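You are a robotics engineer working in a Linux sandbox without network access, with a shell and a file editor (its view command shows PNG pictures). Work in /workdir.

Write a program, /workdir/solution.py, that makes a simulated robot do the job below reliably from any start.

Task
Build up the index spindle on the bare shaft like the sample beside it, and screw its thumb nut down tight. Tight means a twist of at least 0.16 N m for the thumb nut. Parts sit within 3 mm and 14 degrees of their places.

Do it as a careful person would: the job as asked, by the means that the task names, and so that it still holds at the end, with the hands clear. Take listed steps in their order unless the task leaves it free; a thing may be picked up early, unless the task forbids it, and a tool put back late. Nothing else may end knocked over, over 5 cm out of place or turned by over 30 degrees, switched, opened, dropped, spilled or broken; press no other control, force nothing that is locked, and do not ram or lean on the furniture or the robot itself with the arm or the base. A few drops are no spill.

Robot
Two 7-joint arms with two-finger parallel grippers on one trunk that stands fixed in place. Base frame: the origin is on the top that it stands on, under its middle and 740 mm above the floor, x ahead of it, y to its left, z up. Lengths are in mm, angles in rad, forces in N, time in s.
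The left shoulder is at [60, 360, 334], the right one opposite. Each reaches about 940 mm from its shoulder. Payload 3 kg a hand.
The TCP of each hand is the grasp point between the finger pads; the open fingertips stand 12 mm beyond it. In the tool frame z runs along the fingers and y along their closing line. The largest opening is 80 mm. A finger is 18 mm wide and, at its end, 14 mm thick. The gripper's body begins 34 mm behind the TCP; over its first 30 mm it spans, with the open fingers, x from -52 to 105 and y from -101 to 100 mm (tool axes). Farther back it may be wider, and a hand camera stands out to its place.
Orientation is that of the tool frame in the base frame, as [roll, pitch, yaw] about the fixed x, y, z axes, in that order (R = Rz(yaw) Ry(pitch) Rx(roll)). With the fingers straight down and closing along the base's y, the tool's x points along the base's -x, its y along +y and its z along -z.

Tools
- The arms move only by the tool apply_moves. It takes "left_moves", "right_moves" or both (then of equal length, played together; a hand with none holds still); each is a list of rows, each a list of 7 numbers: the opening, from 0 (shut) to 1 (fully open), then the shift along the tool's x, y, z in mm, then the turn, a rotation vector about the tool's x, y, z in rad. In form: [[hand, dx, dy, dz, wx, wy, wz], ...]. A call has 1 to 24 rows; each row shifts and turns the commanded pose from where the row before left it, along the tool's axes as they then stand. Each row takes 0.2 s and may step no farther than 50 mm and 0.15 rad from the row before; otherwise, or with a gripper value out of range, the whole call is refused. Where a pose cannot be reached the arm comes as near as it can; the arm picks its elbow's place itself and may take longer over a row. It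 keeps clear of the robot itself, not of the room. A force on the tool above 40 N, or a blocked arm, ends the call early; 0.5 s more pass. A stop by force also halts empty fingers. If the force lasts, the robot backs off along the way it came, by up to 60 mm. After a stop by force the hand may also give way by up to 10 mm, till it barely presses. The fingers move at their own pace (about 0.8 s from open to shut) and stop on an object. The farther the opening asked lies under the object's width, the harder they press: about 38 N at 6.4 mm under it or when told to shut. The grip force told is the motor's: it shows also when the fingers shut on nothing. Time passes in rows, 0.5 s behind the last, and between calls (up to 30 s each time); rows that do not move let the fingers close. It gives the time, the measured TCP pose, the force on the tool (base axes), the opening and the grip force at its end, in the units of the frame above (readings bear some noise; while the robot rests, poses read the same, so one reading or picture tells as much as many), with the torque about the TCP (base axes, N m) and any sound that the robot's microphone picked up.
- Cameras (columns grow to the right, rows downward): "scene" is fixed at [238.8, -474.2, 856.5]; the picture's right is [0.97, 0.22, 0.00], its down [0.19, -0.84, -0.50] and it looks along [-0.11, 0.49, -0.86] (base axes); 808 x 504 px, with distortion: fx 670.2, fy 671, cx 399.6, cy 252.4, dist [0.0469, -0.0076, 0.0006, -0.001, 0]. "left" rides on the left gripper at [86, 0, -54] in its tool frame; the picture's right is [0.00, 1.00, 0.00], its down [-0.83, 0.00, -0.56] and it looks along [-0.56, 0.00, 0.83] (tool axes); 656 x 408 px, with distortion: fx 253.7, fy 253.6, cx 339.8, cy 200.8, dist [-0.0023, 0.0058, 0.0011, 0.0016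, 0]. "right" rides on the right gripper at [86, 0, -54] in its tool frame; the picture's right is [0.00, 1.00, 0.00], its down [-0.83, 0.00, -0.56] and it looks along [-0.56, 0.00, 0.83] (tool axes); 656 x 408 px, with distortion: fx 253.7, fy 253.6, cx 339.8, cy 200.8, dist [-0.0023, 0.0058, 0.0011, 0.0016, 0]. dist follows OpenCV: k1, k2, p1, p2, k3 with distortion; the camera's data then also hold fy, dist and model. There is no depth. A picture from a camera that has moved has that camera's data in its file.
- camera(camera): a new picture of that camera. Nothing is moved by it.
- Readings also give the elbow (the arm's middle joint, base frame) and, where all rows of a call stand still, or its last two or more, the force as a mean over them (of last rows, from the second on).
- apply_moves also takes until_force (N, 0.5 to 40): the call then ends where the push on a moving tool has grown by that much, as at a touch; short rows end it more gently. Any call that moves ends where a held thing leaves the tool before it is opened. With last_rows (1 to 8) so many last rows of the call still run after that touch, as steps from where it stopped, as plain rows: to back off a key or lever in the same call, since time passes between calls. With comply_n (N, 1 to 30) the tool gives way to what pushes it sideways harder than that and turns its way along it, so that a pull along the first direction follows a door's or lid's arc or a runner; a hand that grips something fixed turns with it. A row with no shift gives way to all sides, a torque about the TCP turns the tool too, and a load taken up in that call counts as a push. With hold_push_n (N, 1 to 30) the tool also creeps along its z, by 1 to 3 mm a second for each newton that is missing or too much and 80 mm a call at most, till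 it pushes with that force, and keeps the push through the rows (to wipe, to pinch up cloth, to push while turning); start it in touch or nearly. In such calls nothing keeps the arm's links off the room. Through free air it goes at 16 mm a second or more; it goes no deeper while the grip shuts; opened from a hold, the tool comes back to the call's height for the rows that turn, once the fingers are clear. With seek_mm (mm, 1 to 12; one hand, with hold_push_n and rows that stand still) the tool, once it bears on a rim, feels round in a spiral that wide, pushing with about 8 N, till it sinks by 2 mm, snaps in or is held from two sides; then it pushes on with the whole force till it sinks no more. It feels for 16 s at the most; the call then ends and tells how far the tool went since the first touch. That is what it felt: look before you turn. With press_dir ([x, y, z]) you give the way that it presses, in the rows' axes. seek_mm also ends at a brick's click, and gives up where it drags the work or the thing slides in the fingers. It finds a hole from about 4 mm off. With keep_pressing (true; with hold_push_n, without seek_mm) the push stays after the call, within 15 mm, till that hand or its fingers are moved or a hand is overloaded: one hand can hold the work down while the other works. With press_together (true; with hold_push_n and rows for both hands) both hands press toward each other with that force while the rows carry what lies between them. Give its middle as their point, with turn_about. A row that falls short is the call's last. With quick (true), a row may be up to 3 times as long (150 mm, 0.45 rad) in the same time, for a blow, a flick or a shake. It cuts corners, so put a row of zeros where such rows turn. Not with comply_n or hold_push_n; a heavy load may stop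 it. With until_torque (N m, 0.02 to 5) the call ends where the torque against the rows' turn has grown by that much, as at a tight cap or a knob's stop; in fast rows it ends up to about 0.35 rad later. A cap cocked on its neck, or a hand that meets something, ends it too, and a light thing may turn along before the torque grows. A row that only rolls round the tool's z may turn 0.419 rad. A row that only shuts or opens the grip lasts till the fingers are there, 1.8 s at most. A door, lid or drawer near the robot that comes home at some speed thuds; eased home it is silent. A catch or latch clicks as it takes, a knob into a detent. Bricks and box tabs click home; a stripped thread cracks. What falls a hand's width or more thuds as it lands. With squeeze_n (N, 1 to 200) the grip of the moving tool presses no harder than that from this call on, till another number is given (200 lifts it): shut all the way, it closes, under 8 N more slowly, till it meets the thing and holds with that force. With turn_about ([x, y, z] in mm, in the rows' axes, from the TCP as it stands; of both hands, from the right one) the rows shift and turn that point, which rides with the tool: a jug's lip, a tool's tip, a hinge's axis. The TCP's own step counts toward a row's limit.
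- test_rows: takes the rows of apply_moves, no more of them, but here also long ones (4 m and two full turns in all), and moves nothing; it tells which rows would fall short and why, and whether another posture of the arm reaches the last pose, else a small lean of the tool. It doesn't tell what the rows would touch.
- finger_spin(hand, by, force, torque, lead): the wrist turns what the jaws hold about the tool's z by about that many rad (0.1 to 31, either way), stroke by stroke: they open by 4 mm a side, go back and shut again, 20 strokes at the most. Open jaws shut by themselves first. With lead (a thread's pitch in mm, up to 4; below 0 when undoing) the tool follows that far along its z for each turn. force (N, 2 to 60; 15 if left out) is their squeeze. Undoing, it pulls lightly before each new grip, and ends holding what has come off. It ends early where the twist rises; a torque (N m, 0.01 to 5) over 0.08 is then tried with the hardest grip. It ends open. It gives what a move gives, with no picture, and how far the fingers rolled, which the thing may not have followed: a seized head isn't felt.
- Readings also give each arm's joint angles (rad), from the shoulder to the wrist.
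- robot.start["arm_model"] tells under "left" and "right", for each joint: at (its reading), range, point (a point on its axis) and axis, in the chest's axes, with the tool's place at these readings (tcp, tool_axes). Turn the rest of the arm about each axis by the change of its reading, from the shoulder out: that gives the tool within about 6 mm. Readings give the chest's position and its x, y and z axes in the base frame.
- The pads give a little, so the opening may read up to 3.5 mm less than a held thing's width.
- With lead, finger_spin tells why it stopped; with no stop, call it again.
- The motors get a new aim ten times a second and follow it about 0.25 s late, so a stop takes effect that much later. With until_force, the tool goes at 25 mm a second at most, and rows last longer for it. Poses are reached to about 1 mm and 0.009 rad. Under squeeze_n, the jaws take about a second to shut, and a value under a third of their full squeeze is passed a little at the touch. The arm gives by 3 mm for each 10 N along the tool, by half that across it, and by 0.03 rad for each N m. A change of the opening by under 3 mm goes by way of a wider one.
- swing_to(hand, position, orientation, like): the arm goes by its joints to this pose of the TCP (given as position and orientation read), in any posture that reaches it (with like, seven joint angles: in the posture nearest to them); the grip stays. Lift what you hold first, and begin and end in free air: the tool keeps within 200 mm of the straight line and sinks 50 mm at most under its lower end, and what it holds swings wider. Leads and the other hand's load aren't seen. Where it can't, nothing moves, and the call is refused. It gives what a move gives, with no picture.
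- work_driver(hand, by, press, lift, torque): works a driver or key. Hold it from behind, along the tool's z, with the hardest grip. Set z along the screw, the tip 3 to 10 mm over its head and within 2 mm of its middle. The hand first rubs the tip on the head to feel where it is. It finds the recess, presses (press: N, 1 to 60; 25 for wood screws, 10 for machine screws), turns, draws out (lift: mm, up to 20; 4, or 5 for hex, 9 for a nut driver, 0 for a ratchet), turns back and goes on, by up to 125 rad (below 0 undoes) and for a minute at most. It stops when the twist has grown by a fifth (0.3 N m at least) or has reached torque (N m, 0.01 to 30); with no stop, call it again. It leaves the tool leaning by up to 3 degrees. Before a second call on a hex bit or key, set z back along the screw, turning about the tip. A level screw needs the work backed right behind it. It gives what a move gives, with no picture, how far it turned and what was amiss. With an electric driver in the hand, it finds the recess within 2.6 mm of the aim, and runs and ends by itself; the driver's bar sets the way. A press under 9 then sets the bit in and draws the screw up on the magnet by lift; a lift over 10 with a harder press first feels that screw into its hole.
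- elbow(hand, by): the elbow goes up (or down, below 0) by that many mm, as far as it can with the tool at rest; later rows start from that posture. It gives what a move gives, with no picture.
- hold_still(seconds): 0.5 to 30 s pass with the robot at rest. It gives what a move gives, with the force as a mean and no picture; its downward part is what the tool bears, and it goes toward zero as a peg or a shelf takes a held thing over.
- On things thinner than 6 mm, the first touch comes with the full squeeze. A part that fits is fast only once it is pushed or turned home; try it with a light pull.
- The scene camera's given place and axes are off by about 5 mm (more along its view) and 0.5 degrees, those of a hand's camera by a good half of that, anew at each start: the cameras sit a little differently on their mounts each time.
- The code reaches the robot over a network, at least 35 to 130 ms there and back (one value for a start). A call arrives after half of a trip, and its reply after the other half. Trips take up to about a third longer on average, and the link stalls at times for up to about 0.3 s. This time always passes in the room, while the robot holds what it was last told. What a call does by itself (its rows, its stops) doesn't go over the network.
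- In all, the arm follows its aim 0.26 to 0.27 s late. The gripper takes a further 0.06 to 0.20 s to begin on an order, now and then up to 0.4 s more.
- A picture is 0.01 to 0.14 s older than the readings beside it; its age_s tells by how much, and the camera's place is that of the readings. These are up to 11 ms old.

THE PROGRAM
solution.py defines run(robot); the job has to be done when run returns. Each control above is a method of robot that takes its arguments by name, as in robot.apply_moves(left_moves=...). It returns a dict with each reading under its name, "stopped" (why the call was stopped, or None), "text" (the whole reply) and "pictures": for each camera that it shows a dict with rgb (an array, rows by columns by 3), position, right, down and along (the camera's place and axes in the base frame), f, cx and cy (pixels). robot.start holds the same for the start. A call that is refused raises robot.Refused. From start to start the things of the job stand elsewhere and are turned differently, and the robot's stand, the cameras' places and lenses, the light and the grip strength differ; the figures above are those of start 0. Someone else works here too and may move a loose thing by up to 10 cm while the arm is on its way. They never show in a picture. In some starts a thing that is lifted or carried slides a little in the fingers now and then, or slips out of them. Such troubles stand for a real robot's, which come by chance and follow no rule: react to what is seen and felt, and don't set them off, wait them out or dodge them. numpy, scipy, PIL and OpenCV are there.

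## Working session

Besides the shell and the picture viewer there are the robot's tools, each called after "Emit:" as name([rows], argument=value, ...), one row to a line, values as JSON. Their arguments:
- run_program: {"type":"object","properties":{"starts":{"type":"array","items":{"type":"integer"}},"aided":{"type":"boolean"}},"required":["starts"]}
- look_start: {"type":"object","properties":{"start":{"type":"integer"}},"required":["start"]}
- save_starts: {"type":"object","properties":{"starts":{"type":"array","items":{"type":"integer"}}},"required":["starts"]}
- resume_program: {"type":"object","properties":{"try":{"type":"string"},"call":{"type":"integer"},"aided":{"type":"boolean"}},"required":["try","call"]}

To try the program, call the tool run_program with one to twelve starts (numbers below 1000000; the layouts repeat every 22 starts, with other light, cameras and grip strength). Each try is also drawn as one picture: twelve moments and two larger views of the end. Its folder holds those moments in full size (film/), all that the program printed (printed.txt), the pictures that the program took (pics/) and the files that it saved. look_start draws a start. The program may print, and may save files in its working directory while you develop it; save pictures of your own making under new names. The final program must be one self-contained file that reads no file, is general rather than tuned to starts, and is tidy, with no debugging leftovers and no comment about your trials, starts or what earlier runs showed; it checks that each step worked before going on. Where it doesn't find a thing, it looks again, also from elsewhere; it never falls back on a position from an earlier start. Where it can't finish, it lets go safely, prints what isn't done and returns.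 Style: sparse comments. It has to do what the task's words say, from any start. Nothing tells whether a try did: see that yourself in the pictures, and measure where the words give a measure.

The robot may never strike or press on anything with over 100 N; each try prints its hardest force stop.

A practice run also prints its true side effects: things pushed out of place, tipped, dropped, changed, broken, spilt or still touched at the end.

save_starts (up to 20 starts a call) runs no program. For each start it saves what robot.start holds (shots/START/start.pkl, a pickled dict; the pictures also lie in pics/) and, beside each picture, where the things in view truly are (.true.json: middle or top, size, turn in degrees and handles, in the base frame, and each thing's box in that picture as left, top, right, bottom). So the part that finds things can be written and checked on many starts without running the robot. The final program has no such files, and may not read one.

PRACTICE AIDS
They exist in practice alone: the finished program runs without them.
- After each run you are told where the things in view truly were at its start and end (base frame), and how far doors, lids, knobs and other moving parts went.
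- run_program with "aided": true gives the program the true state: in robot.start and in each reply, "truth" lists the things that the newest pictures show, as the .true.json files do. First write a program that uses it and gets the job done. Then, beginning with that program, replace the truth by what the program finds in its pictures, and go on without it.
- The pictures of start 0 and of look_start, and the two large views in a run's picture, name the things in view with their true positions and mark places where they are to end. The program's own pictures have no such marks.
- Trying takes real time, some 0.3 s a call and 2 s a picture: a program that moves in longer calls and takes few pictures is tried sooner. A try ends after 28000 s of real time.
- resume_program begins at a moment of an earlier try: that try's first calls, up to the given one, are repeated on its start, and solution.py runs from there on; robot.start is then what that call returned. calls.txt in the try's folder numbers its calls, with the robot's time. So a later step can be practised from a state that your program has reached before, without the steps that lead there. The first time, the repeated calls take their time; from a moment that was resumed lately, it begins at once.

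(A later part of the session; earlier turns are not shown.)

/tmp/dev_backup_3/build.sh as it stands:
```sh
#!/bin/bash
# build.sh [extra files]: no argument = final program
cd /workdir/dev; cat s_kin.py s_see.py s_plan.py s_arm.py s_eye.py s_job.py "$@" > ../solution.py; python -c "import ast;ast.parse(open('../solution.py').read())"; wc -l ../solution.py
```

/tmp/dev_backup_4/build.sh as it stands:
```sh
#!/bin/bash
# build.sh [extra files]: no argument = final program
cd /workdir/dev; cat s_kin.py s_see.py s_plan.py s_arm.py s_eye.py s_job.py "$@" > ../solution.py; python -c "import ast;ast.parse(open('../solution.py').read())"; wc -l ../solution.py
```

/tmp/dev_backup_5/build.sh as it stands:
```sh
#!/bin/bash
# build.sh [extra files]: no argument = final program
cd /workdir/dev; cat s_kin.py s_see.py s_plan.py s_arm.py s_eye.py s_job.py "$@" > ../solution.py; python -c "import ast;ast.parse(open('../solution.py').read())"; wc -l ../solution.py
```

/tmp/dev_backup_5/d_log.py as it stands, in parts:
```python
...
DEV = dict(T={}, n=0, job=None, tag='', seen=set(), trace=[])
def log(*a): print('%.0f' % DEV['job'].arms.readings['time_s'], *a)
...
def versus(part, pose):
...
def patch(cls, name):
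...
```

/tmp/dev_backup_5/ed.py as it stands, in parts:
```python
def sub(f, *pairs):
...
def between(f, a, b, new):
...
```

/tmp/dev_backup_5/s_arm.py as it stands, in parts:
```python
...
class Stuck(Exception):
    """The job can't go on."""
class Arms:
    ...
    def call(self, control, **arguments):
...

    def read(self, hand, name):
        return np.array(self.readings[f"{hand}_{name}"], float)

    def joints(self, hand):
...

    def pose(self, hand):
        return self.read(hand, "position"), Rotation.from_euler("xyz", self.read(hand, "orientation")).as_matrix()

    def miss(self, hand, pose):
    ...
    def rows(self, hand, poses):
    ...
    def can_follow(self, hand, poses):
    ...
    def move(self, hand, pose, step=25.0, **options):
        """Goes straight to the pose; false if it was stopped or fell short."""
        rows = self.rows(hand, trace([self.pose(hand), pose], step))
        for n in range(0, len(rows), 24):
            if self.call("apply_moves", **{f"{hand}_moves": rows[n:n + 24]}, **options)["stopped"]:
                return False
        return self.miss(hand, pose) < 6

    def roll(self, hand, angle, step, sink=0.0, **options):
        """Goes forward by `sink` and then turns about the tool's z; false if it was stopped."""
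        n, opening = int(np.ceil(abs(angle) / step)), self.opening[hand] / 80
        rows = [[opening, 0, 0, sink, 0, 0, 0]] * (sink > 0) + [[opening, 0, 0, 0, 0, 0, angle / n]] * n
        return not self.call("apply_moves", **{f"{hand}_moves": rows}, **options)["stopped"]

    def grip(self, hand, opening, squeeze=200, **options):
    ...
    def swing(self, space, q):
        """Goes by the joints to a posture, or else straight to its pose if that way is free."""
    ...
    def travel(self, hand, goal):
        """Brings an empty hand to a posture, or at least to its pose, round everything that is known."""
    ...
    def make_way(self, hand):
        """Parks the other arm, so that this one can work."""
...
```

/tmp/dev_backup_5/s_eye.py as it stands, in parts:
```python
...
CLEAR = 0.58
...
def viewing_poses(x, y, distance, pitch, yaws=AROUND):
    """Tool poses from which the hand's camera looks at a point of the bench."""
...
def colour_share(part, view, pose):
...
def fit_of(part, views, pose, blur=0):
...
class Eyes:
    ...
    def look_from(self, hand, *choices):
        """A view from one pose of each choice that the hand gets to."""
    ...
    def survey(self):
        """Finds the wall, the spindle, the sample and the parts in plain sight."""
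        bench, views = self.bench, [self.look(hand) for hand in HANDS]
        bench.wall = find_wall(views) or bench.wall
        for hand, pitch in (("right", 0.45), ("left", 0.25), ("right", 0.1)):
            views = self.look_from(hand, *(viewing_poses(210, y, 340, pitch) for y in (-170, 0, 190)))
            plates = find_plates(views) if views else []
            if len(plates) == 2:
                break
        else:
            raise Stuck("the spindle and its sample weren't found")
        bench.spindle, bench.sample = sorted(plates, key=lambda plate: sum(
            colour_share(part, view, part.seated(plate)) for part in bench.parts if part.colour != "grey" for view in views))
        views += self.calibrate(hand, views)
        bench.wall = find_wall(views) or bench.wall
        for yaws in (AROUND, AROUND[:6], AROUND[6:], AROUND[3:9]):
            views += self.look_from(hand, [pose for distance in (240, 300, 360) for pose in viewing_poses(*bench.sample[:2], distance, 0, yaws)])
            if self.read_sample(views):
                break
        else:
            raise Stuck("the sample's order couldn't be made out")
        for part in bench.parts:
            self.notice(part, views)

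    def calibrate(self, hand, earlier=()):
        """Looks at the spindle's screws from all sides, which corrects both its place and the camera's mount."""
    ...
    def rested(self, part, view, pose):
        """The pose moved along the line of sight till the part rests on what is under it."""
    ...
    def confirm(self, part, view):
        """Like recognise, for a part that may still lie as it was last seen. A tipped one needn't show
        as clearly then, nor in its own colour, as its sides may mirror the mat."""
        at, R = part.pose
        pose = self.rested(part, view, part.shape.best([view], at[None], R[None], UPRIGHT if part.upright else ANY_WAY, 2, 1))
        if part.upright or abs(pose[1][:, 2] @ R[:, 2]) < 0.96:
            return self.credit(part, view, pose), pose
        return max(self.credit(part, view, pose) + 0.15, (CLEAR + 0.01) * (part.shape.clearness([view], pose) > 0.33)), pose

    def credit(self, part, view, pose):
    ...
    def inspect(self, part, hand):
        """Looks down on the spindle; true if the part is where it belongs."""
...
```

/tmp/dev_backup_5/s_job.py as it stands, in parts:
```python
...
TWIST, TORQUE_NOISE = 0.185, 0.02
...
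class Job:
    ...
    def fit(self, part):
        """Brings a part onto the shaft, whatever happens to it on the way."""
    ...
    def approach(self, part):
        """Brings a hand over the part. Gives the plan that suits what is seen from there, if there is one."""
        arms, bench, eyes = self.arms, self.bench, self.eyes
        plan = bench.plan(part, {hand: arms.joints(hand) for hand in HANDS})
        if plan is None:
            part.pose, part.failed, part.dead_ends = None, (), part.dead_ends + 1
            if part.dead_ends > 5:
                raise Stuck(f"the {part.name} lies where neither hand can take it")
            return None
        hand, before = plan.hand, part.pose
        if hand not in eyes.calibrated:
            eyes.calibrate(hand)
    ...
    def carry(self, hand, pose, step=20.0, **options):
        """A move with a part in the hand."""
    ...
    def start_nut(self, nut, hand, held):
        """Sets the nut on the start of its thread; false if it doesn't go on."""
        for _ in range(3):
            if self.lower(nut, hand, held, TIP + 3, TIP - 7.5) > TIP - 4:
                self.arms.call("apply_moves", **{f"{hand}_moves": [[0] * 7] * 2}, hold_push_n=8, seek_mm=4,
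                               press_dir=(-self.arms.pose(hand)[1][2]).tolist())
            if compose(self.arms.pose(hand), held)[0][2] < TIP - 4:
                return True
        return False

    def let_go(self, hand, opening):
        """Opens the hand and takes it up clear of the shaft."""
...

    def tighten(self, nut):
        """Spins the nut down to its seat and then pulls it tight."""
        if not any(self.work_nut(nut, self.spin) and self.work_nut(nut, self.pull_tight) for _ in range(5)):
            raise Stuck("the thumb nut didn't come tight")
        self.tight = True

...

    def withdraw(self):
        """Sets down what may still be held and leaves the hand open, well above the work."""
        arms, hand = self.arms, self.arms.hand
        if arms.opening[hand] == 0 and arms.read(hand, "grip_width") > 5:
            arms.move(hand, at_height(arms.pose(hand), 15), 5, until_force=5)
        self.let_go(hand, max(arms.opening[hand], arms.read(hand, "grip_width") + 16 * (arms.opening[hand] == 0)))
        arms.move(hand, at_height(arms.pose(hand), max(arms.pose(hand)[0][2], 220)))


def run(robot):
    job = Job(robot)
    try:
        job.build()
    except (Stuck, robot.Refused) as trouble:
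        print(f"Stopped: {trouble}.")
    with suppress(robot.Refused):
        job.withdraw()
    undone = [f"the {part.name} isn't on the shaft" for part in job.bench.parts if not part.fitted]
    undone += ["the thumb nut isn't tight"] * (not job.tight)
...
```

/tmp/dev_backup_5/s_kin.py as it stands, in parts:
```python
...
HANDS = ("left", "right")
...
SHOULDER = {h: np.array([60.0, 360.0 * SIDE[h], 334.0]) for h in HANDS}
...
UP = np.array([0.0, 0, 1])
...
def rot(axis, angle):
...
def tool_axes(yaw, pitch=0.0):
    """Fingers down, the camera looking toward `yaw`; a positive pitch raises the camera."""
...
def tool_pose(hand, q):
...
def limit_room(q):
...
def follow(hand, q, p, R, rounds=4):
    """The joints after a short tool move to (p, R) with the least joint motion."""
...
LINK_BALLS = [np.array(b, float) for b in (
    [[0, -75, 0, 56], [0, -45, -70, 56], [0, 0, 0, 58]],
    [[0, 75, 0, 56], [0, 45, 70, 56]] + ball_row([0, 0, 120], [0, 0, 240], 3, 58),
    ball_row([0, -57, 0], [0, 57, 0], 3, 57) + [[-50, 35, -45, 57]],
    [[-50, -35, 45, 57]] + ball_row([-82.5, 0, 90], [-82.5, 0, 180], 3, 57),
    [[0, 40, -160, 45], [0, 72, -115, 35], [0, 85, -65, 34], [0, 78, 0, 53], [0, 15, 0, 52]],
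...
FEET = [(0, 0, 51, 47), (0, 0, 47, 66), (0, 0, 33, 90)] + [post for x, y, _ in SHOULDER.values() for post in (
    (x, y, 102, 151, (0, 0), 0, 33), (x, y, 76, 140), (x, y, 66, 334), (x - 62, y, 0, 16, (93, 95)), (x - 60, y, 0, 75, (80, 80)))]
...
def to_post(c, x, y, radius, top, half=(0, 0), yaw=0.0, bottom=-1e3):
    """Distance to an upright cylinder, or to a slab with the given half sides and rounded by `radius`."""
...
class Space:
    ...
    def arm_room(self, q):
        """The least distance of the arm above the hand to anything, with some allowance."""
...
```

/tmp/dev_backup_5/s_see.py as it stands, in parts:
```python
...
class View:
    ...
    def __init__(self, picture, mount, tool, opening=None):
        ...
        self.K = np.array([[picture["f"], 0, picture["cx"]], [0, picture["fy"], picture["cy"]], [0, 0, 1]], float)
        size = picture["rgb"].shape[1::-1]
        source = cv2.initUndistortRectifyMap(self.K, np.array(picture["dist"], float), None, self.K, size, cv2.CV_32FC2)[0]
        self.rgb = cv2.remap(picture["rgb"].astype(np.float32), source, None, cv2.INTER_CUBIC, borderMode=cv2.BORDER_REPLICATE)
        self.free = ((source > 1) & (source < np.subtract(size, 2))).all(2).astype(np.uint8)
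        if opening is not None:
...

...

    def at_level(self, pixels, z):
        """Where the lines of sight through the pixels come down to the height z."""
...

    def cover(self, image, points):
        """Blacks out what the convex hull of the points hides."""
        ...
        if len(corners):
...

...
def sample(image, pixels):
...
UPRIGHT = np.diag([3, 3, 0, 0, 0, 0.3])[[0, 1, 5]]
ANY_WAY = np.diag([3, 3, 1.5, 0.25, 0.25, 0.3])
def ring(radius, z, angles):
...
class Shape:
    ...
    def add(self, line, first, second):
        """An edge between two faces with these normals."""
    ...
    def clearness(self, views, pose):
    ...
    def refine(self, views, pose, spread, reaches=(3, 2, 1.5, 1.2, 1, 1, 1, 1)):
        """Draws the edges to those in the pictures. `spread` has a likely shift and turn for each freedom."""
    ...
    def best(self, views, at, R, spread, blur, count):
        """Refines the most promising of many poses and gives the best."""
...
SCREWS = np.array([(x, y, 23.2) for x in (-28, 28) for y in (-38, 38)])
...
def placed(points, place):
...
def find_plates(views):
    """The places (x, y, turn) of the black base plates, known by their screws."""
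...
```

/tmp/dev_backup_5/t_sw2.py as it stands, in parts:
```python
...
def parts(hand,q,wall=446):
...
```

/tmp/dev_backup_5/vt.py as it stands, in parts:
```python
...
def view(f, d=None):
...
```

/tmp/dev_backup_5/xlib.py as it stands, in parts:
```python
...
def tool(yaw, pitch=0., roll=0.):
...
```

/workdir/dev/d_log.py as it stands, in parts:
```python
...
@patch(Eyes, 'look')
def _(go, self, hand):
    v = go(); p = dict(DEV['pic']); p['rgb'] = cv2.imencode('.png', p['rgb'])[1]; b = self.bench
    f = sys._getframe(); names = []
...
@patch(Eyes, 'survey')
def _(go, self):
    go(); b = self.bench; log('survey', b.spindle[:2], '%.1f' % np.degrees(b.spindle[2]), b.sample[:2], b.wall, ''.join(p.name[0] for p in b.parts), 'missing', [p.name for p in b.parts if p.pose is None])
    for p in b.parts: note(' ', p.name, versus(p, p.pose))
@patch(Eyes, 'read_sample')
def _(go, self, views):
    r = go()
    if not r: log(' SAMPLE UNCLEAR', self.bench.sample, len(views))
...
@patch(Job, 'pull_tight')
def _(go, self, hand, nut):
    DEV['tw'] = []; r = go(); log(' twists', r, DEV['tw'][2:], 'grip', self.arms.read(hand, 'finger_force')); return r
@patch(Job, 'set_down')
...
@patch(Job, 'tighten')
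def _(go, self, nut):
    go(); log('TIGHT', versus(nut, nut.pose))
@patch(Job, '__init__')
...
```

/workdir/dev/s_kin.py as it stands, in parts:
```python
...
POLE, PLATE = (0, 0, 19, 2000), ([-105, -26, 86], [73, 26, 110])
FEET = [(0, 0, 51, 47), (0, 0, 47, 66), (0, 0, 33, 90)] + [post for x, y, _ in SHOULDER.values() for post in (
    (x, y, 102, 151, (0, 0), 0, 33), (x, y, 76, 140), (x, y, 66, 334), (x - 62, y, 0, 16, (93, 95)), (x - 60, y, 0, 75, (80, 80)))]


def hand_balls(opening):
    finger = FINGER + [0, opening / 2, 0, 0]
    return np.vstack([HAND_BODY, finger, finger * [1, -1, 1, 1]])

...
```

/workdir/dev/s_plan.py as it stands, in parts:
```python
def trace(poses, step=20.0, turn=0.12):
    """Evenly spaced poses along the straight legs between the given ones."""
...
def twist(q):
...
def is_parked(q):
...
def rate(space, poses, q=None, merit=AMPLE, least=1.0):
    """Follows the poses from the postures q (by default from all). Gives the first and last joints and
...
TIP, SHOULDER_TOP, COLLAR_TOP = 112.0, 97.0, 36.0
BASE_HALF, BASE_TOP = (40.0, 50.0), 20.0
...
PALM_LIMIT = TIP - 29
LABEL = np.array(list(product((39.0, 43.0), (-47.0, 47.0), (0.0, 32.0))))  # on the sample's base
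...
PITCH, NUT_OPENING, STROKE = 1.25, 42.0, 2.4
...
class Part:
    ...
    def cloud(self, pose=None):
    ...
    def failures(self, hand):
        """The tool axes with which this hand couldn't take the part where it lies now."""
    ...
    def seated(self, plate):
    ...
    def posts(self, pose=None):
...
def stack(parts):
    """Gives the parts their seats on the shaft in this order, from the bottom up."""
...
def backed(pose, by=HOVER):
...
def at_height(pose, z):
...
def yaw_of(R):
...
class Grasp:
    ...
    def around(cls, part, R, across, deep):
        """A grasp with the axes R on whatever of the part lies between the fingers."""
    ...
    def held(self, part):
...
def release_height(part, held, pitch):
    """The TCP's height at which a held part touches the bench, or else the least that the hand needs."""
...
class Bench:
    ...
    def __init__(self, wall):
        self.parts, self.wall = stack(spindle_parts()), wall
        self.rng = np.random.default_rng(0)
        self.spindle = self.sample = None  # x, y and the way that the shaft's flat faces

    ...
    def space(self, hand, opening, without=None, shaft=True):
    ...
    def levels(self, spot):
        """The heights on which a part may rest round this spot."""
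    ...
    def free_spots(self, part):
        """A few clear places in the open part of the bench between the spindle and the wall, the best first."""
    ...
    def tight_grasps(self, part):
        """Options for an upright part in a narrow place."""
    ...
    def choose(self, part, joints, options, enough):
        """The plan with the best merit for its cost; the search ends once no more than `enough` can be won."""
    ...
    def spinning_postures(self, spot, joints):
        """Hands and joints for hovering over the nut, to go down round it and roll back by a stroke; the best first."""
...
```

```bash
cd /workdir/dev; awk 'length>120{print FILENAME":"FNR": "$0}' s_kin.py s_see.py s_plan.py s_arm.py s_eye.py s_job.py; cat ed.py; grep -n "parts\[-1\]" s_*.py
```

```text
s_kin.py:158:     (x, y, 102, 151, (0, 0), 0, 33), (x, y, 76, 140), (x, y, 66, 334), (x - 62, y, 0, 16, (93, 95)), (x - 60, y, 0, 75, (80, 80)))]
s_kin.py:168:     return np.concatenate([at[j][:, None] + b[:, :3] * mirror @ R[j].transpose(0, 2, 1) for j, b in enumerate(LINK_BALLS)], 1)
s_see.py:31:         source = cv2.initUndistortRectifyMap(self.K, np.array(picture["dist"], float), None, self.K, size, cv2.CV_32FC2)[0]
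s_see.py:32:         self.rgb = cv2.remap(picture["rgb"].astype(np.float32), source, None, cv2.INTER_CUBIC, borderMode=cv2.BORDER_REPLICATE)
s_see.py:110:     return np.vstack([ring(r, z, np.pi + np.linspace(-spread, spread, int(2 * spread * r / step) + 2)) for r, z, spread in rings])
s_see.py:127:                     self.add(ring(np.linspace(solids[0][0], r, 6), z, np.full(6, angle)), face, side * ring(1, 0, angle + np.pi / 2))
s_see.py:133:                 self.add(np.array([[x, side * slots[2], min(z, solids[1][2])] for x in slots[:2]]) @ rot(2, angle).T, face, face)
s_see.py:135:         self.flanks = np.array([(r - waist, low + t * (high - low), side, (high - low) / 4) for r, low, high, _ in solids
s_see.py:221:             scores[(np.linalg.norm(at - at[k], axis=1) < 3) & ((R * R[k]).sum(1)[:, 0 if self.keyed else 2::2].min(1) > 0.97)] -= 1e3
s_see.py:234:         tilt = np.where(rng.random(n) < 0.5, rng.choice([np.pi / 2, np.pi], n), np.arccos(rng.uniform(-1, 1, n))) * tipped
s_see.py:238:         middle = eye + np.outer((height - eye[2]) / (spot[2] - eye[2]), spot - eye) + rng.normal(size=(n, 3)) * (3, 3, 0)
s_see.py:277:     votes = np.array([sum(np.roll(seen, -corner.round().astype(int)[:2], (0, 1)) for corner in placed(SCREWS, (0, 0, turn)))[::2, ::2]
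s_see.py:320:     mat, wall = (sum(sample(view.shows(colour), view.pixels(points)).sum(1) for view in views) for colour in ("mat", "grey"))
s_plan.py:49:         merit[alive] = np.minimum.reduce([merit[alive], space.arm_room(j), 140 * limit_room(j) - 3, 22 - 6 * twist(j), 30 - 60 * pace])
s_plan.py:60: ARM_FOOT = np.array([(x, side * y, z) for side in (-1, 1) for x, y, z in ((8, 95, 0), (8, 95, 14), (-148, 68, 0), (-148, 60, 75), (0, 60, 140))])
s_plan.py:109:             return [(*(at - r * np.cos(spread) * R[:, 0])[:2], r * np.sin(spread), at[2] + top + 1) for r, spread, top in sectors]
s_plan.py:168:         return cls.around(part, np.stack([v / np.linalg.norm(v) for v in (side, closing, np.cross(side, closing))], 1), across, deep)
s_plan.py:212:         return replace(self, axes=tilt @ self.axes, offset=tilt @ self.offset) if shift < 15 and old @ new > 0.98 else None
s_plan.py:260:     return release_height(part, held, pitch) + tool_axes(0, pitch)[2] @ (held[0] + held[1][:, 2] * part.shape.height / 2)
s_plan.py:286:         things = [(x, y, 0, BASE_TOP + 1, BASE_HALF, yaw), (x, y, 18, COLLAR_TOP), (u, v, 1, BASE_TOP + 4, BASE_HALF, way)]
s_plan.py:289:         things += [(*axis, r + 2.5, top + 2) for part in self.parts for *axis, r, top in part.posts(part.seated(self.sample))]
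s_plan.py:313:         return [0.0] + [BASE_TOP for x, y, yaw in (self.spindle, self.sample) if to_post(spot, x, y, 0, TIP, BASE_HALF, yaw) < 15]
s_plan.py:318:         solids = FEET[:1] + [post for x, y, z in SHOULDER.values() for post in ((x, y, 70, z), (x - 62, y, 0, 16, (90, 92)))]
s_plan.py:319:         solids += [post for x, y, yaw in (self.spindle, self.sample) for post in ((x, y, 0, BASE_TOP, BASE_HALF, yaw), (x, y, 18, COLLAR_TOP))]
s_plan.py:321:         return borne and cloud[:, 0].max() < self.wall + 12 and min(to_post(cloud, *solid).min() for solid in solids) > -6
s_plan.py:326:         drums += [(*plate[:2], *size) for plate in (self.spindle, self.sample) for size in ((20, BASE_TOP, COLLAR_TOP), (8, COLLAR_TOP, TIP))]
s_plan.py:331:         return clouds + [other.cloud() for other in self.parts if other.fitted or other.pose and other is not part and other.colour == part.colour]
s_plan.py:364:         return [[(spot + z * UP, tool_axes(yaw + turn, pitch)) for z in heights] for spot, turn in product(self.free_spots(part), turns)]
s_plan.py:412:             cost = 20 * abs(pitch) + 3 * is_parked(joints[hand]) - 0.2 * np.trace(tool_pose(hand, joints[hand])[1].T @ grasp.axes)
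s_plan.py:440:             order, directions = np.argsort(costs), np.round([(yaw_of(grasp.axes), grasp.pitch) for grasp in grasps] / np.array(0.15))
s_plan.py:488:             plan = max(filter(None, (plan, choose(self.tight_grasps(part), 9))), key=lambda plan: plan.merit, default=None)
s_plan.py:498:             poses = [(spot + z * UP, tool_axes(yaw + share * STROKE)) for z, share in ((50, 0), (0, 0), (0, 0.5), (0, 1))]
s_arm.py:62:         self.call("apply_moves", **{f"{hand}_moves": [[opening / 80, 0, 0, 0, 0, 0, 0]] * 3}, squeeze_n=squeeze, **options)
s_arm.py:87:             stops = [q for a, b in zip(path, path[1:]) for q in np.linspace(a, b, int(joint_distance(a, b) / stride) + 2)[1:]]
s_eye.py:51:             colour_share(part, view, part.seated(plate)) for part in bench.parts if part.colour != "grey" for view in views))
s_eye.py:55:             views += self.look_from(hand, [pose for distance in (240, 300, 360) for pose in viewing_poses(*bench.sample[:2], distance, 0, yaws)])
s_eye.py:68:             views += self.look_from(hand, *([((*self.bench.spindle[:2], 0) + z * UP, tool_axes(first + n * np.pi / 2 + aside, pitch))
s_eye.py:81:         rough = next((plate for plate in find_plates(views) if np.linalg.norm(plate[:2] - bench.sample[:2]) < 40), bench.sample)
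s_eye.py:87:             return sum(fit_of(part, views, pose, 1) + 50 * sum(colour_share(part, view, pose) for view in views) for part, pose in poses)
s_eye.py:108:             if any(map(self.check_spindle, self.look_from(hand, viewing_poses(*self.bench.spindle[:2], distance, pitch)))):
s_eye.py:117:         return [spot for spot in spots_of(view, mask, part.shape.size) if spot[0] < self.bench.wall and eye[2] > 0.36 * np.linalg.norm(spot - eye)]
s_eye.py:129:         return part.shape.refine([view], (at + (eye - at) * (level - lowest[2]) / (eye[2] - at[2]), R), UPRIGHT, (2, 1.5) + (1,) * 5)
s_eye.py:138:             pose = other if other[1][2, 2] < 0.99 and fit_of(part, [view], other) > doubt * fit_of(part, [view], pose) else pose
s_eye.py:145:         pose = self.rested(part, view, part.shape.best([view], at[None], R[None], UPRIGHT if part.upright else ANY_WAY, 2, 1))
s_eye.py:148:         return max(self.credit(part, view, pose) + 0.15, (CLEAR + 0.01) * (part.shape.clearness([view], pose) > 0.33)), pose
s_eye.py:190:         targets = sorted(product((40, 180, 320), (-270, -90, 90, 270)), key=lambda target: np.linalg.norm(target - here))
s_eye.py:212:         freedoms = np.array([[*4 * UP, 0, 0, 0], [0, 0, 0, *0.06 * view.tool[1][:, 1]], [0, 0, 0, *0.06 * before[1][:, 2]]])
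s_job.py:91:         if arms.move(hand, hover) and arms.move(hand, (0.5 * (at[0] + hover[0]), at[1])) and arms.move(hand, at, 3, until_force=8):
s_job.py:103:         if "left the tool" in (self.arms.readings["stopped"] or "") or self.arms.read(hand, "grip_width") < min(width - 5, 15):
s_job.py:160:                 self.carry(hand, at_height(pose, max(pose[0][2] - height + part.seat + 1, PALM_LIMIT)), 2.5, until_force=10)
s_job.py:201:         for hand, q in bench.spinning_postures((*bench.spindle[:2], 0) + lift, {hand: arms.joints(hand) for hand in HANDS})[:8]:
s_job.py:214:         """Spins the nut on with a light grip that gives way sideways, so that the base stays put; true once it bears."""
s_job.py:229:         """Turns the nut in small steps, pressing down on it; true once the twist is reached beyond the readings' noise."""
def sub(f, *pairs):
    s = open(f).read()
    for a, b in pairs:
        assert s.count(a) == 1, (f, a, s.count(a))
        s = s.replace(a, b)
    open(f, 'w').write(s)
def between(f, a, b, new):
    s = open(f).read(); i = s.index(a); j = s.index(b, i) if b else len(s); open(f, 'w').write(s[:i] + new + s[j:])
s_job.py:25:        self.tighten(self.bench.parts[-1])
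s_job.py:119:            if in_sight and (self.start_nut if part is self.bench.parts[-1] else self.thread)(part, hand, held):
s_plan.py:499:            q, _, merit = rate(self.space(hand, NUT_OPENING, self.parts[-1], shaft=False), poses)
```

```bash
cd /workdir/dev; cat > p_tmp.py <<'E'
from ed import *
between('s_kin.py', "FEET = [", "def hand_balls", '''FEET = [(0, 0, 51, 47), (0, 0, 47, 66), (0, 0, 33, 90)] + [post for x, y, _ in SHOULDER.values() for post in (
    (x, y, 102, 151, (0, 0), 0, 33), (x, y, 76, 140), (x, y, 66, 334),
    (x - 62, y, 0, 16, (93, 95)), (x - 60, y, 0, 75, (80, 80)))]


''')
sub('s_kin.py', ("""    return np.concatenate([at[j][:, None] + b[:, :3] * mirror @ R[j].transpose(0, 2, 1) for j, b in enumerate(LINK_BALLS)], 1)
""", """    return np.hstack([at[j][:, None] + b[:, :3] * mirror @ R[j].transpose(0, 2, 1) for j, b in enumerate(LINK_BALLS)])
"""))
between('s_see.py', "    def at_level", "    def cover", "")
sub('s_see.py',
("""        size = picture["rgb"].shape[1::-1]
        source = cv2.initUndistortRectifyMap(self.K, np.array(picture["dist"], float), None, self.K, size, cv2.CV_32FC2)[0]
        self.rgb = cv2.remap(picture["rgb"].astype(np.float32), source, None, cv2.INTER_CUBIC, borderMode=cv2.BORDER_REPLICATE)
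""", """        rgb, distortion = picture["rgb"].astype(np.float32), np.array(picture["dist"], float)
        size = rgb.shape[1::-1]
        source = cv2.initUndistortRectifyMap(self.K, distortion, None, self.K, size, cv2.CV_32FC2)[0]
        self.rgb = cv2.remap(rgb, source, None, cv2.INTER_CUBIC, borderMode=cv2.BORDER_REPLICATE)
"""),
("""int(2 * spread * r / step) + 2)) for r, z, spread in rings])""", """int(2 * spread * r / step) + 2))
                      for r, z, spread in rings])"""),
("""                    self.add(ring(np.linspace(solids[0][0], r, 6), z, np.full(6, angle)), face, side * ring(1, 0, angle + np.pi / 2))
""", """                    spoke = ring(np.linspace(solids[0][0], r, 6), z, np.full(6, angle))
                    self.add(spoke, face, side * ring(1, 0, angle + np.pi / 2))
"""),
("""                self.add(np.array([[x, side * slots[2], min(z, solids[1][2])] for x in slots[:2]]) @ rot(2, angle).T, face, face)
""", """                slot = np.array([[x, side * slots[2], min(z, solids[1][2])] for x in slots[:2]])
                self.add(slot @ rot(2, angle).T, face, face)
"""),
("""(high - low) / 4) for r, low, high, _ in solids
                                for t in (0.2, 0.4, 0.6, 0.8) for side in (-1, 1) if high - low > 3]).T
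""", """(high - low) / 4)
                                for r, low, high, _ in solids if high - low > 3
                                for t in (0.2, 0.4, 0.6, 0.8) for side in (-1, 1)]).T
"""),
("""            scores[(np.linalg.norm(at - at[k], axis=1) < 3) & ((R * R[k]).sum(1)[:, 0 if self.keyed else 2::2].min(1) > 0.97)] -= 1e3
""", """            turned_alike = (R * R[k]).sum(1)[:, 0 if self.keyed else 2::2].min(1) > 0.97
            scores[turned_alike & (np.linalg.norm(at - at[k], axis=1) < 3)] -= 1e3
"""),
("""        tilt = np.where(rng.random(n) < 0.5, rng.choice([np.pi / 2, np.pi], n), np.arccos(rng.uniform(-1, 1, n))) * tipped
        R = rot(2, rng.uniform(0, 2 * np.pi, n)) @ rot(1, tilt) @""", """        tilt = np.where(rng.random(n) < 0.5, rng.choice([np.pi / 2, np.pi], n), np.arccos(rng.uniform(-1, 1, n)))
        R = rot(2, rng.uniform(0, 2 * np.pi, n)) @ rot(1, tilt * tipped) @"""),
("""spot - eye) + rng.normal(size=(n, 3)) * (3, 3, 0)
""", """spot - eye)
        middle += rng.normal(size=(n, 3)) * (3, 3, 0)
"""),
("""    votes = np.array([sum(np.roll(seen, -corner.round().astype(int)[:2], (0, 1)) for corner in placed(SCREWS, (0, 0, turn)))[::2, ::2]
                      for turn in turns])
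""", """    patterns = [placed(SCREWS, (0, 0, turn))[:, :2].round().astype(int) for turn in turns]
    votes = np.array([sum(np.roll(seen, -corner, (0, 1)) for corner in pattern)[::2, ::2] for pattern in patterns])
"""),
("""for view in views) for colour in ("mat", "grey"))""", """for view in views)
                 for colour in ("mat", "grey"))"""))
sub('s_plan.py',
("""space.arm_room(j), 140 * limit_room(j) - 3, 22 - 6 * twist(j), 30 - 60 * pace])""", """space.arm_room(j), 140 * limit_room(j) - 3,
                                          22 - 6 * twist(j), 30 - 60 * pace])"""),
("""for side in (-1, 1) for x, y, z in ((8, 95, 0)""", """for side in (-1, 1)
                     for x, y, z in ((8, 95, 0)"""),
("""at[2] + top + 1) for r, spread, top in sectors]""", """at[2] + top + 1)
                    for r, spread, top in sectors]"""),
("""        return cls.around(part, np.stack([v / np.linalg.norm(v) for v in (side, closing, np.cross(side, closing))], 1), across, deep)
""", """        axes = np.stack([side, closing, np.cross(side, closing)], 1)
        return cls.around(part, axes / np.linalg.norm(axes, axis=0), across, deep)
"""),
("""        return replace(self, axes=tilt @ self.axes, offset=tilt @ self.offset) if shift < 15 and old @ new > 0.98 else None
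""", """        alike = shift < 15 and old @ new > 0.98
        return replace(self, axes=tilt @ self.axes, offset=tilt @ self.offset) if alike else None
"""),
("""    return release_height(part, held, pitch) + tool_axes(0, pitch)[2] @ (held[0] + held[1][:, 2] * part.shape.height / 2)
""", """    middle = held[0] + held[1][:, 2] * part.shape.height / 2
    return release_height(part, held, pitch) + tool_axes(0, pitch)[2] @ middle
"""),
("""(x, y, 18, COLLAR_TOP), (u, v, 1, BASE_TOP + 4, BASE_HALF, way)]
        things += [(*placed(LABEL, self.sample).mean(0)[:2], 0, LABEL[-1, 2], np.ptp(LABEL[:, :2], axis=0) / 2, way)]
        things += [(*screw[:2], 3.5, screw[2]) for screw in placed(SCREWS, self.spindle)] + [(x, y, 6, TIP)] * shaft
        things += [(*axis, r + 2.5, top + 2) for part in self.parts for *axis, r, top in part.posts(part.seated(self.sample))]
""", """(x, y, 18, COLLAR_TOP)] + [(x, y, 6, TIP)] * shaft
        things += [(*screw[:2], 3.5, screw[2]) for screw in placed(SCREWS, self.spindle)]
        things += [(u, v, 1, BASE_TOP + 4, BASE_HALF, way)]
        things += [(*placed(LABEL, self.sample).mean(0)[:2], 0, LABEL[-1, 2], np.ptp(LABEL[:, :2], axis=0) / 2, way)]
        things += [(*axis, r + 2.5, top + 2) for part in self.parts
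                   for *axis, r, top in part.posts(part.seated(self.sample))]
"""),
("""        return [0.0] + [BASE_TOP for x, y, yaw in (self.spindle, self.sample) if""", """        plates = self.spindle, self.sample
        return [0.0] + [BASE_TOP for x, y, yaw in plates if"""),
("""        solids = FEET[:1] + [post for x, y, z in SHOULDER.values() for post in ((x, y, 70, z), (x - 62, y, 0, 16, (90, 92)))]
        solids += [post for x, y, yaw in (self.spindle, self.sample) for post in ((x, y, 0, BASE_TOP, BASE_HALF, yaw), (x, y, 18, COLLAR_TOP))]
        borne = cloud[:, 2].min() < 5 or len(self.levels(cloud.mean(0))) > 1
        return borne and cloud[:, 0].max() < self.wall + 12 and min(to_post(cloud, *solid).min() for solid in solids) > -6
""", """        solids = FEET[:1]
        for x, y, z in SHOULDER.values():
            solids += [(x, y, 70, z), (x - 62, y, 0, 16, (90, 92))]
        for x, y, yaw in (self.spindle, self.sample):
            solids += [(x, y, 0, BASE_TOP, BASE_HALF, yaw), (x, y, 18, COLLAR_TOP)]
        borne = cloud[:, 2].min() < 5 or len(self.levels(cloud.mean(0))) > 1
        clear = min(to_post(cloud, *solid).min() for solid in solids) > -6
        return borne and clear and cloud[:, 0].max() < self.wall + 12
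"""),
("""        drums += [(*plate[:2], *size) for plate in (self.spindle, self.sample) for size in ((20, BASE_TOP, COLLAR_TOP), (8, COLLAR_TOP, TIP))]
""", """        for x, y, _ in (self.spindle, self.sample):
            drums += [(x, y, 20, BASE_TOP, COLLAR_TOP), (x, y, 8, COLLAR_TOP, TIP)]
"""),
("""for other in self.parts if other.fitted or other.pose and""", """for other in self.parts
                         if other.fitted or other.pose and"""),
("""for z in heights] for spot, turn in product(self.free_spots(part), turns)]""", """for z in heights]
                for spot, turn in product(self.free_spots(part), turns)]"""),
("""            cost = 20 * abs(pitch) + 3 * is_parked(joints[hand]) - 0.2 * np.trace(tool_pose(hand, joints[hand])[1].T @ grasp.axes)
            cost += 4 * len(part.failures(hand))
""", """            cost = 20 * abs(pitch) + 3 * is_parked(joints[hand]) + 4 * len(part.failures(hand))
            cost -= 0.2 * np.trace(tool_pose(hand, joints[hand])[1].T @ grasp.axes)
"""),
("""            order, directions = np.argsort(costs), np.round([(yaw_of(grasp.axes), grasp.pitch) for grasp in grasps] / np.array(0.15))
""", """            order = np.argsort(costs)
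            directions = np.round(np.array([(yaw_of(grasp.axes), grasp.pitch) for grasp in grasps]) / 0.15)
"""),
("""            plan = max(filter(None, (plan, choose(self.tight_grasps(part), 9))), key=lambda plan: plan.merit, default=None)
""", """            plans = plan, choose(self.tight_grasps(part), 9)
            plan = max(filter(None, plans), key=lambda plan: plan.merit, default=None)
"""),
("""            poses = [(spot + z * UP, tool_axes(yaw + share * STROKE)) for z, share in ((50, 0), (0, 0), (0, 0.5), (0, 1))]
            q, _, merit = rate(self.space(hand, NUT_OPENING, self.parts[-1], shaft=False), poses)
""", """            poses = [(spot, tool_axes(yaw + share * STROKE)) for share in (0, 0.5, 1)]
            q, _, merit = rate(self.space(hand, NUT_OPENING, self.nut, shaft=False), [backed(poses[0]), *poses])
"""),
("""        self.rng = np.random.default_rng(0)
""", """        self.nut, self.rng = self.parts[-1], np.random.default_rng(0)
"""))
sub('s_arm.py',
("""        self.call("apply_moves", **{f"{hand}_moves": [[opening / 80, 0, 0, 0, 0, 0, 0]] * 3}, squeeze_n=squeeze, **options)
""", """        self.play(hand, [[opening / 80, 0, 0, 0, 0, 0, 0]] * 3, squeeze_n=squeeze, **options)
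"""),
("""            if self.call("apply_moves", **{f"{hand}_moves": rows[n:n + 24]}, **options)["stopped"]:
                return False
        return self.miss(hand, pose) < 6
""", """            if not self.play(hand, rows[n:n + 24], **options):
                return False
        return self.miss(hand, pose) < 6
"""),
("""        return not self.call("apply_moves", **{f"{hand}_moves": rows}, **options)["stopped"]
""", """        return self.play(hand, rows, **options)
"""),
("""    def read(self, hand, name):
""", """    def play(self, hand, rows, **options):
        \"\"\"Moves a hand by the rows; false if it was stopped.\"\"\"
        return not self.call("apply_moves", **{f"{hand}_moves": rows}, **options)["stopped"]

    def read(self, hand, name):
"""),
("""    def pose(self, hand):
""", """    def all_joints(self):
        return {hand: self.joints(hand) for hand in HANDS}

    def pose(self, hand):
"""),
("""for a, b in zip(path, path[1:]) for q in np.linspace""", """for a, b in zip(path, path[1:])
                     for q in np.linspace"""))
sub('s_eye.py',
("""        bench.spindle, bench.sample = sorted(plates, key=lambda plate: sum(
            colour_share(part, view, part.seated(plate)) for part in bench.parts if part.colour != "grey" for view in views))
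""", """        coloured = [part for part in bench.parts if part.colour != "grey"]
        bench.spindle, bench.sample = sorted(plates, key=lambda plate: sum(
            colour_share(part, view, part.seated(plate)) for part in coloured for view in views))
"""),
("""for distance in (240, 300, 360) for pose in viewing_poses""", """for distance in (240, 300, 360)
                                           for pose in viewing_poses"""),
("""            views += self.look_from(hand, *([((*self.bench.spindle[:2], 0) + z * UP, tool_axes(first + n * np.pi / 2 + aside, pitch))
                                             for aside in (-0.5, 0, 0.5) for pitch in (0, 0.25)]
                                            for n, z in enumerate((150, 260, 150, 260))))
""", """            for n, z in enumerate((150, 260, 150, 260)):
                over, yaw = np.array([*self.bench.spindle[:2], z]), first + n * np.pi / 2
                views += self.look_from(hand, [(over, tool_axes(yaw + aside, pitch))
                                               for aside in (-0.5, 0, 0.5) for pitch in (0, 0.25)])
"""),
("""        rough = next((plate for plate in find_plates(views) if np.linalg.norm(plate[:2] - bench.sample[:2]) < 40), bench.sample)
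""", """        near = [plate for plate in find_plates(views) if np.linalg.norm(plate[:2] - bench.sample[:2]) < 40]
        rough = near[0] if near else bench.sample
"""),
("""for view in views) for part, pose in poses)""", """for view in views)
                       for part, pose in poses)"""),
("""            if any(map(self.check_spindle, self.look_from(hand, viewing_poses(*self.bench.spindle[:2], distance, pitch)))):
""", """            views = self.look_from(hand, viewing_poses(*self.bench.spindle[:2], distance, pitch))
            if any(map(self.check_spindle, views)):
"""),
("""part.shape.size) if spot[0] < self.bench.wall""", """part.shape.size)
                if spot[0] < self.bench.wall"""),
("""        return part.shape.refine([view], (at + (eye - at) * (level - lowest[2]) / (eye[2] - at[2]), R), UPRIGHT, (2, 1.5) + (1,) * 5)
""", """        at = at + (eye - at) * (level - lowest[2]) / (eye[2] - at[2])
        return part.shape.refine([view], (at, R), UPRIGHT, (2, 1.5) + (1,) * 5)
"""),
("""            pose = other if other[1][2, 2] < 0.99 and fit_of(part, [view], other) > doubt * fit_of(part, [view], pose) else pose
""", """            if other[1][2, 2] < 0.99 and fit_of(part, [view], other) > doubt * fit_of(part, [view], pose):
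                pose = other
"""),
("""        at, R = part.pose
        pose = self.rested(part, view, part.shape.best([view], at[None], R[None], UPRIGHT if part.upright else ANY_WAY, 2, 1))
""", """        (at, R), spread = part.pose, UPRIGHT if part.upright else ANY_WAY
        pose = self.rested(part, view, part.shape.best([view], at[None], R[None], spread, 2, 1))
"""),
("""        return max(self.credit(part, view, pose) + 0.15, (CLEAR + 0.01) * (part.shape.clearness([view], pose) > 0.33)), pose
""", """        outlined = part.shape.clearness([view], pose) > 0.33
        return max(self.credit(part, view, pose) + 0.15, (CLEAR + 0.01) * outlined), pose
"""),
("""key=lambda target: np.linalg.norm(target - here))""", """key=lambda spot: np.linalg.norm(spot - here))"""),
("""        freedoms = np.array([[*4 * UP, 0, 0, 0], [0, 0, 0, *0.06 * view.tool[1][:, 1]], [0, 0, 0, *0.06 * before[1][:, 2]]])
""", """        closing, axis = view.tool[1][:, 1], before[1][:, 2]
        freedoms = np.array([[*4 * UP, 0, 0, 0], [0, 0, 0, *0.06 * closing], [0, 0, 0, *0.06 * axis]])
"""))
sub('s_job.py',
("self.tighten(self.bench.parts[-1])", "self.tighten()"),
("part is self.bench.parts[-1]", "part is self.bench.nut"),
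("bench.plan(part, {hand: arms.joints(hand) for hand in HANDS})", "bench.plan(part, arms.all_joints())"),
("""        if arms.move(hand, hover) and arms.move(hand, (0.5 * (at[0] + hover[0]), at[1])) and arms.move(hand, at, 3, until_force=8):
""", """        halfway = 0.5 * (at[0] + hover[0]), at[1]
        if arms.move(hand, hover) and arms.move(hand, halfway) and arms.move(hand, at, 3, until_force=8):
"""),
("""        if "left the tool" in (self.arms.readings["stopped"] or "") or self.arms.read(hand, "grip_width") < min(width - 5, 15):
""", """        emptied = self.arms.read(hand, "grip_width") < min(width - 5, 15)
        if emptied or "left the tool" in (self.arms.readings["stopped"] or ""):
"""),
("""                self.carry(hand, at_height(pose, max(pose[0][2] - height + part.seat + 1, PALM_LIMIT)), 2.5, until_force=10)
""", """                lowest = max(pose[0][2] - height + part.seat + 1, PALM_LIMIT)
                self.carry(hand, at_height(pose, lowest), 2.5, until_force=10)
"""),
("""                self.arms.call("apply_moves", **{f"{hand}_moves": [[0] * 7] * 2}, hold_push_n=8, seek_mm=4,
                               press_dir=(-self.arms.pose(hand)[1][2]).tolist())
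""", """                downward = -self.arms.pose(hand)[1][2]
                self.arms.play(hand, [[0] * 7] * 2, hold_push_n=8, seek_mm=4, press_dir=downward.tolist())
"""))
between('s_job.py', "    def tighten(self, nut):", "    def withdraw", '''    def tighten(self):
        """Spins the nut down to its seat and then pulls it tight."""
        if not any(self.work_nut(self.spin) and self.work_nut(self.pull_tight) for _ in range(5)):
            raise Stuck("the thumb nut didn't come tight")
        self.tight = True

    def work_nut(self, action):
        """Does something with a hand round the nut; true if that went well and the nut then shows on its seat."""
        hand, nut = self.reach_nut(), self.bench.nut
        done = action(hand)
        self.let_go(hand, NUT_OPENING)
        if not self.eyes.inspect(nut, hand):
            nut.fitted = False
            self.fit(nut)
        return done and nut.pose[0][2] < nut.seat + 2

    def reach_nut(self):
        """Puts an open hand round the nut, upright and with room to roll."""
        arms, bench = self.arms, self.bench
        lift = (bench.nut.pose[0][2] + 15) * UP
        for hand, q in bench.spinning_postures((*bench.spindle[:2], 0) + lift, arms.all_joints())[:8]:
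            if hand not in self.eyes.calibrated:
                self.eyes.calibrate(hand)
            arms.make_way(hand)
            arms.grip(hand, NUT_OPENING)
            at = (*bench.spindle[:2], 0) + lift, tool_pose(hand, q)[1]
            if arms.travel(hand, q) and arms.can_follow(hand, [at, (at[0], at[1] @ rot(2, -STROKE))]):
                if arms.move(hand, backed(at, 20)) and arms.move(hand, at, 3, until_force=8):
                    return hand
                self.let_go(hand, NUT_OPENING)
        raise Stuck("no hand got round the thumb nut")

    def spin(self, hand):
        """Spins the nut on with a light grip that gives way sideways, to spare the base; true once it bears."""
        arms, nut, lead = self.arms, self.bench.nut, PITCH * STROKE / (2 * np.pi)
        (p, R), posture = arms.pose(hand), arms.joints(hand)
        for n in range(1, int((nut.pose[0][2] - nut.seat) / lead) + 8):
            if not arms.roll(hand, -STROKE, 0.41):
                break
            arms.grip(hand, 0, squeeze=12)
            if not arms.roll(hand, STROKE, 0.31, until_torque=0.08, comply_n=1.5):
                return True
            arms.grip(hand, NUT_OPENING)
            # Follows the nut down, and takes back the elbow, which wanders toward the post as the hand rolls.
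            arms.swing(arms.space(hand), follow(hand, posture, p - n * lead * UP, R))
        return False

    def pull_tight(self, hand):
        """Turns the nut in small steps, pressing down on it; true once the twist is reached beyond the noise."""
        arms, twists = self.arms, []
        arms.roll(hand, -STROKE / 2, 0.41)
        arms.grip(hand, 0, comply_n=1.5)
        while len(twists) < 24:
            arms.roll(hand, 0.036, 0.02, sink=0 if twists else 2.5)
            twists.append(arms.read(hand, "torque")[2])
            if any(np.mean(twists[-n:]) - 3.5 * TORQUE_NOISE / np.sqrt(n) > TWIST for n in range(1, len(twists) + 1)):
                return True
        return False

''')
sub('s_job.py', ("""    except (Stuck, robot.Refused) as trouble:
""", """    except Exception as trouble:
"""))
sub('d_log.py', ("""def _(go, self, hand, nut):
    DEV['tw'] = []""", """def _(go, self, hand):
    DEV['tw'] = []"""), ("""def _(go, self, hand, nut):
    DEV['strokes'] = 0""", """def _(go, self, hand):
    DEV['strokes'] = 0"""), ("""def _(go, self, nut):
    go(); log('TIGHT', versus(nut, nut.pose))""", """def _(go, self):
    go(); nut = self.bench.nut; log('TIGHT', versus(nut, nut.pose))
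@patch(Job, 'build')
def _(go, self):
    try: go()
    except Exception: traceback.print_exc(file=sys.stdout); raise"""))
E
python p_tmp.py && ./build.sh && awk 'length>120{print FILENAME":"FNR": "length}' ../solution.py; export OMP_NUM_THREADS=1; python t_plan.py 2 4 16 | cut -c1-300
```

```text
1750 ../solution.py
2 pull [ 221. -146.] l m18 p0.25 12s | disc [269.  90.] l m20 p0.25 9s | spac [144. 191.] r m20 p0.00 1s | flag [193. 181.] r m19 p0.00 0s | thum [290. -41.] r m19 p0.00 0s
4 pull [162. 201.] r m20 p0.00 1s | disc [ 157. -146.] l m17 p0.25 12s | spac [119. -11.] r m20 p0.25 2s | flag [261. 127.] r m20 p0.25 9s | thum [320. -44.] r m17 p0.00 6s
16 pull [ 180. -204.] l m19 p0.00 1s | disc [ 342. -143.] l m17 p0.00 3s | spac [231.  89.] r m19 p0.00 2s | flag [205. 164.] r m18 p0.00 1s | thum [  96. -143.] l m19 p0.25 8s
```

```bash
cd /workdir/dev; ./build.sh d_log.py
```

```text
1916 ../solution.py
```

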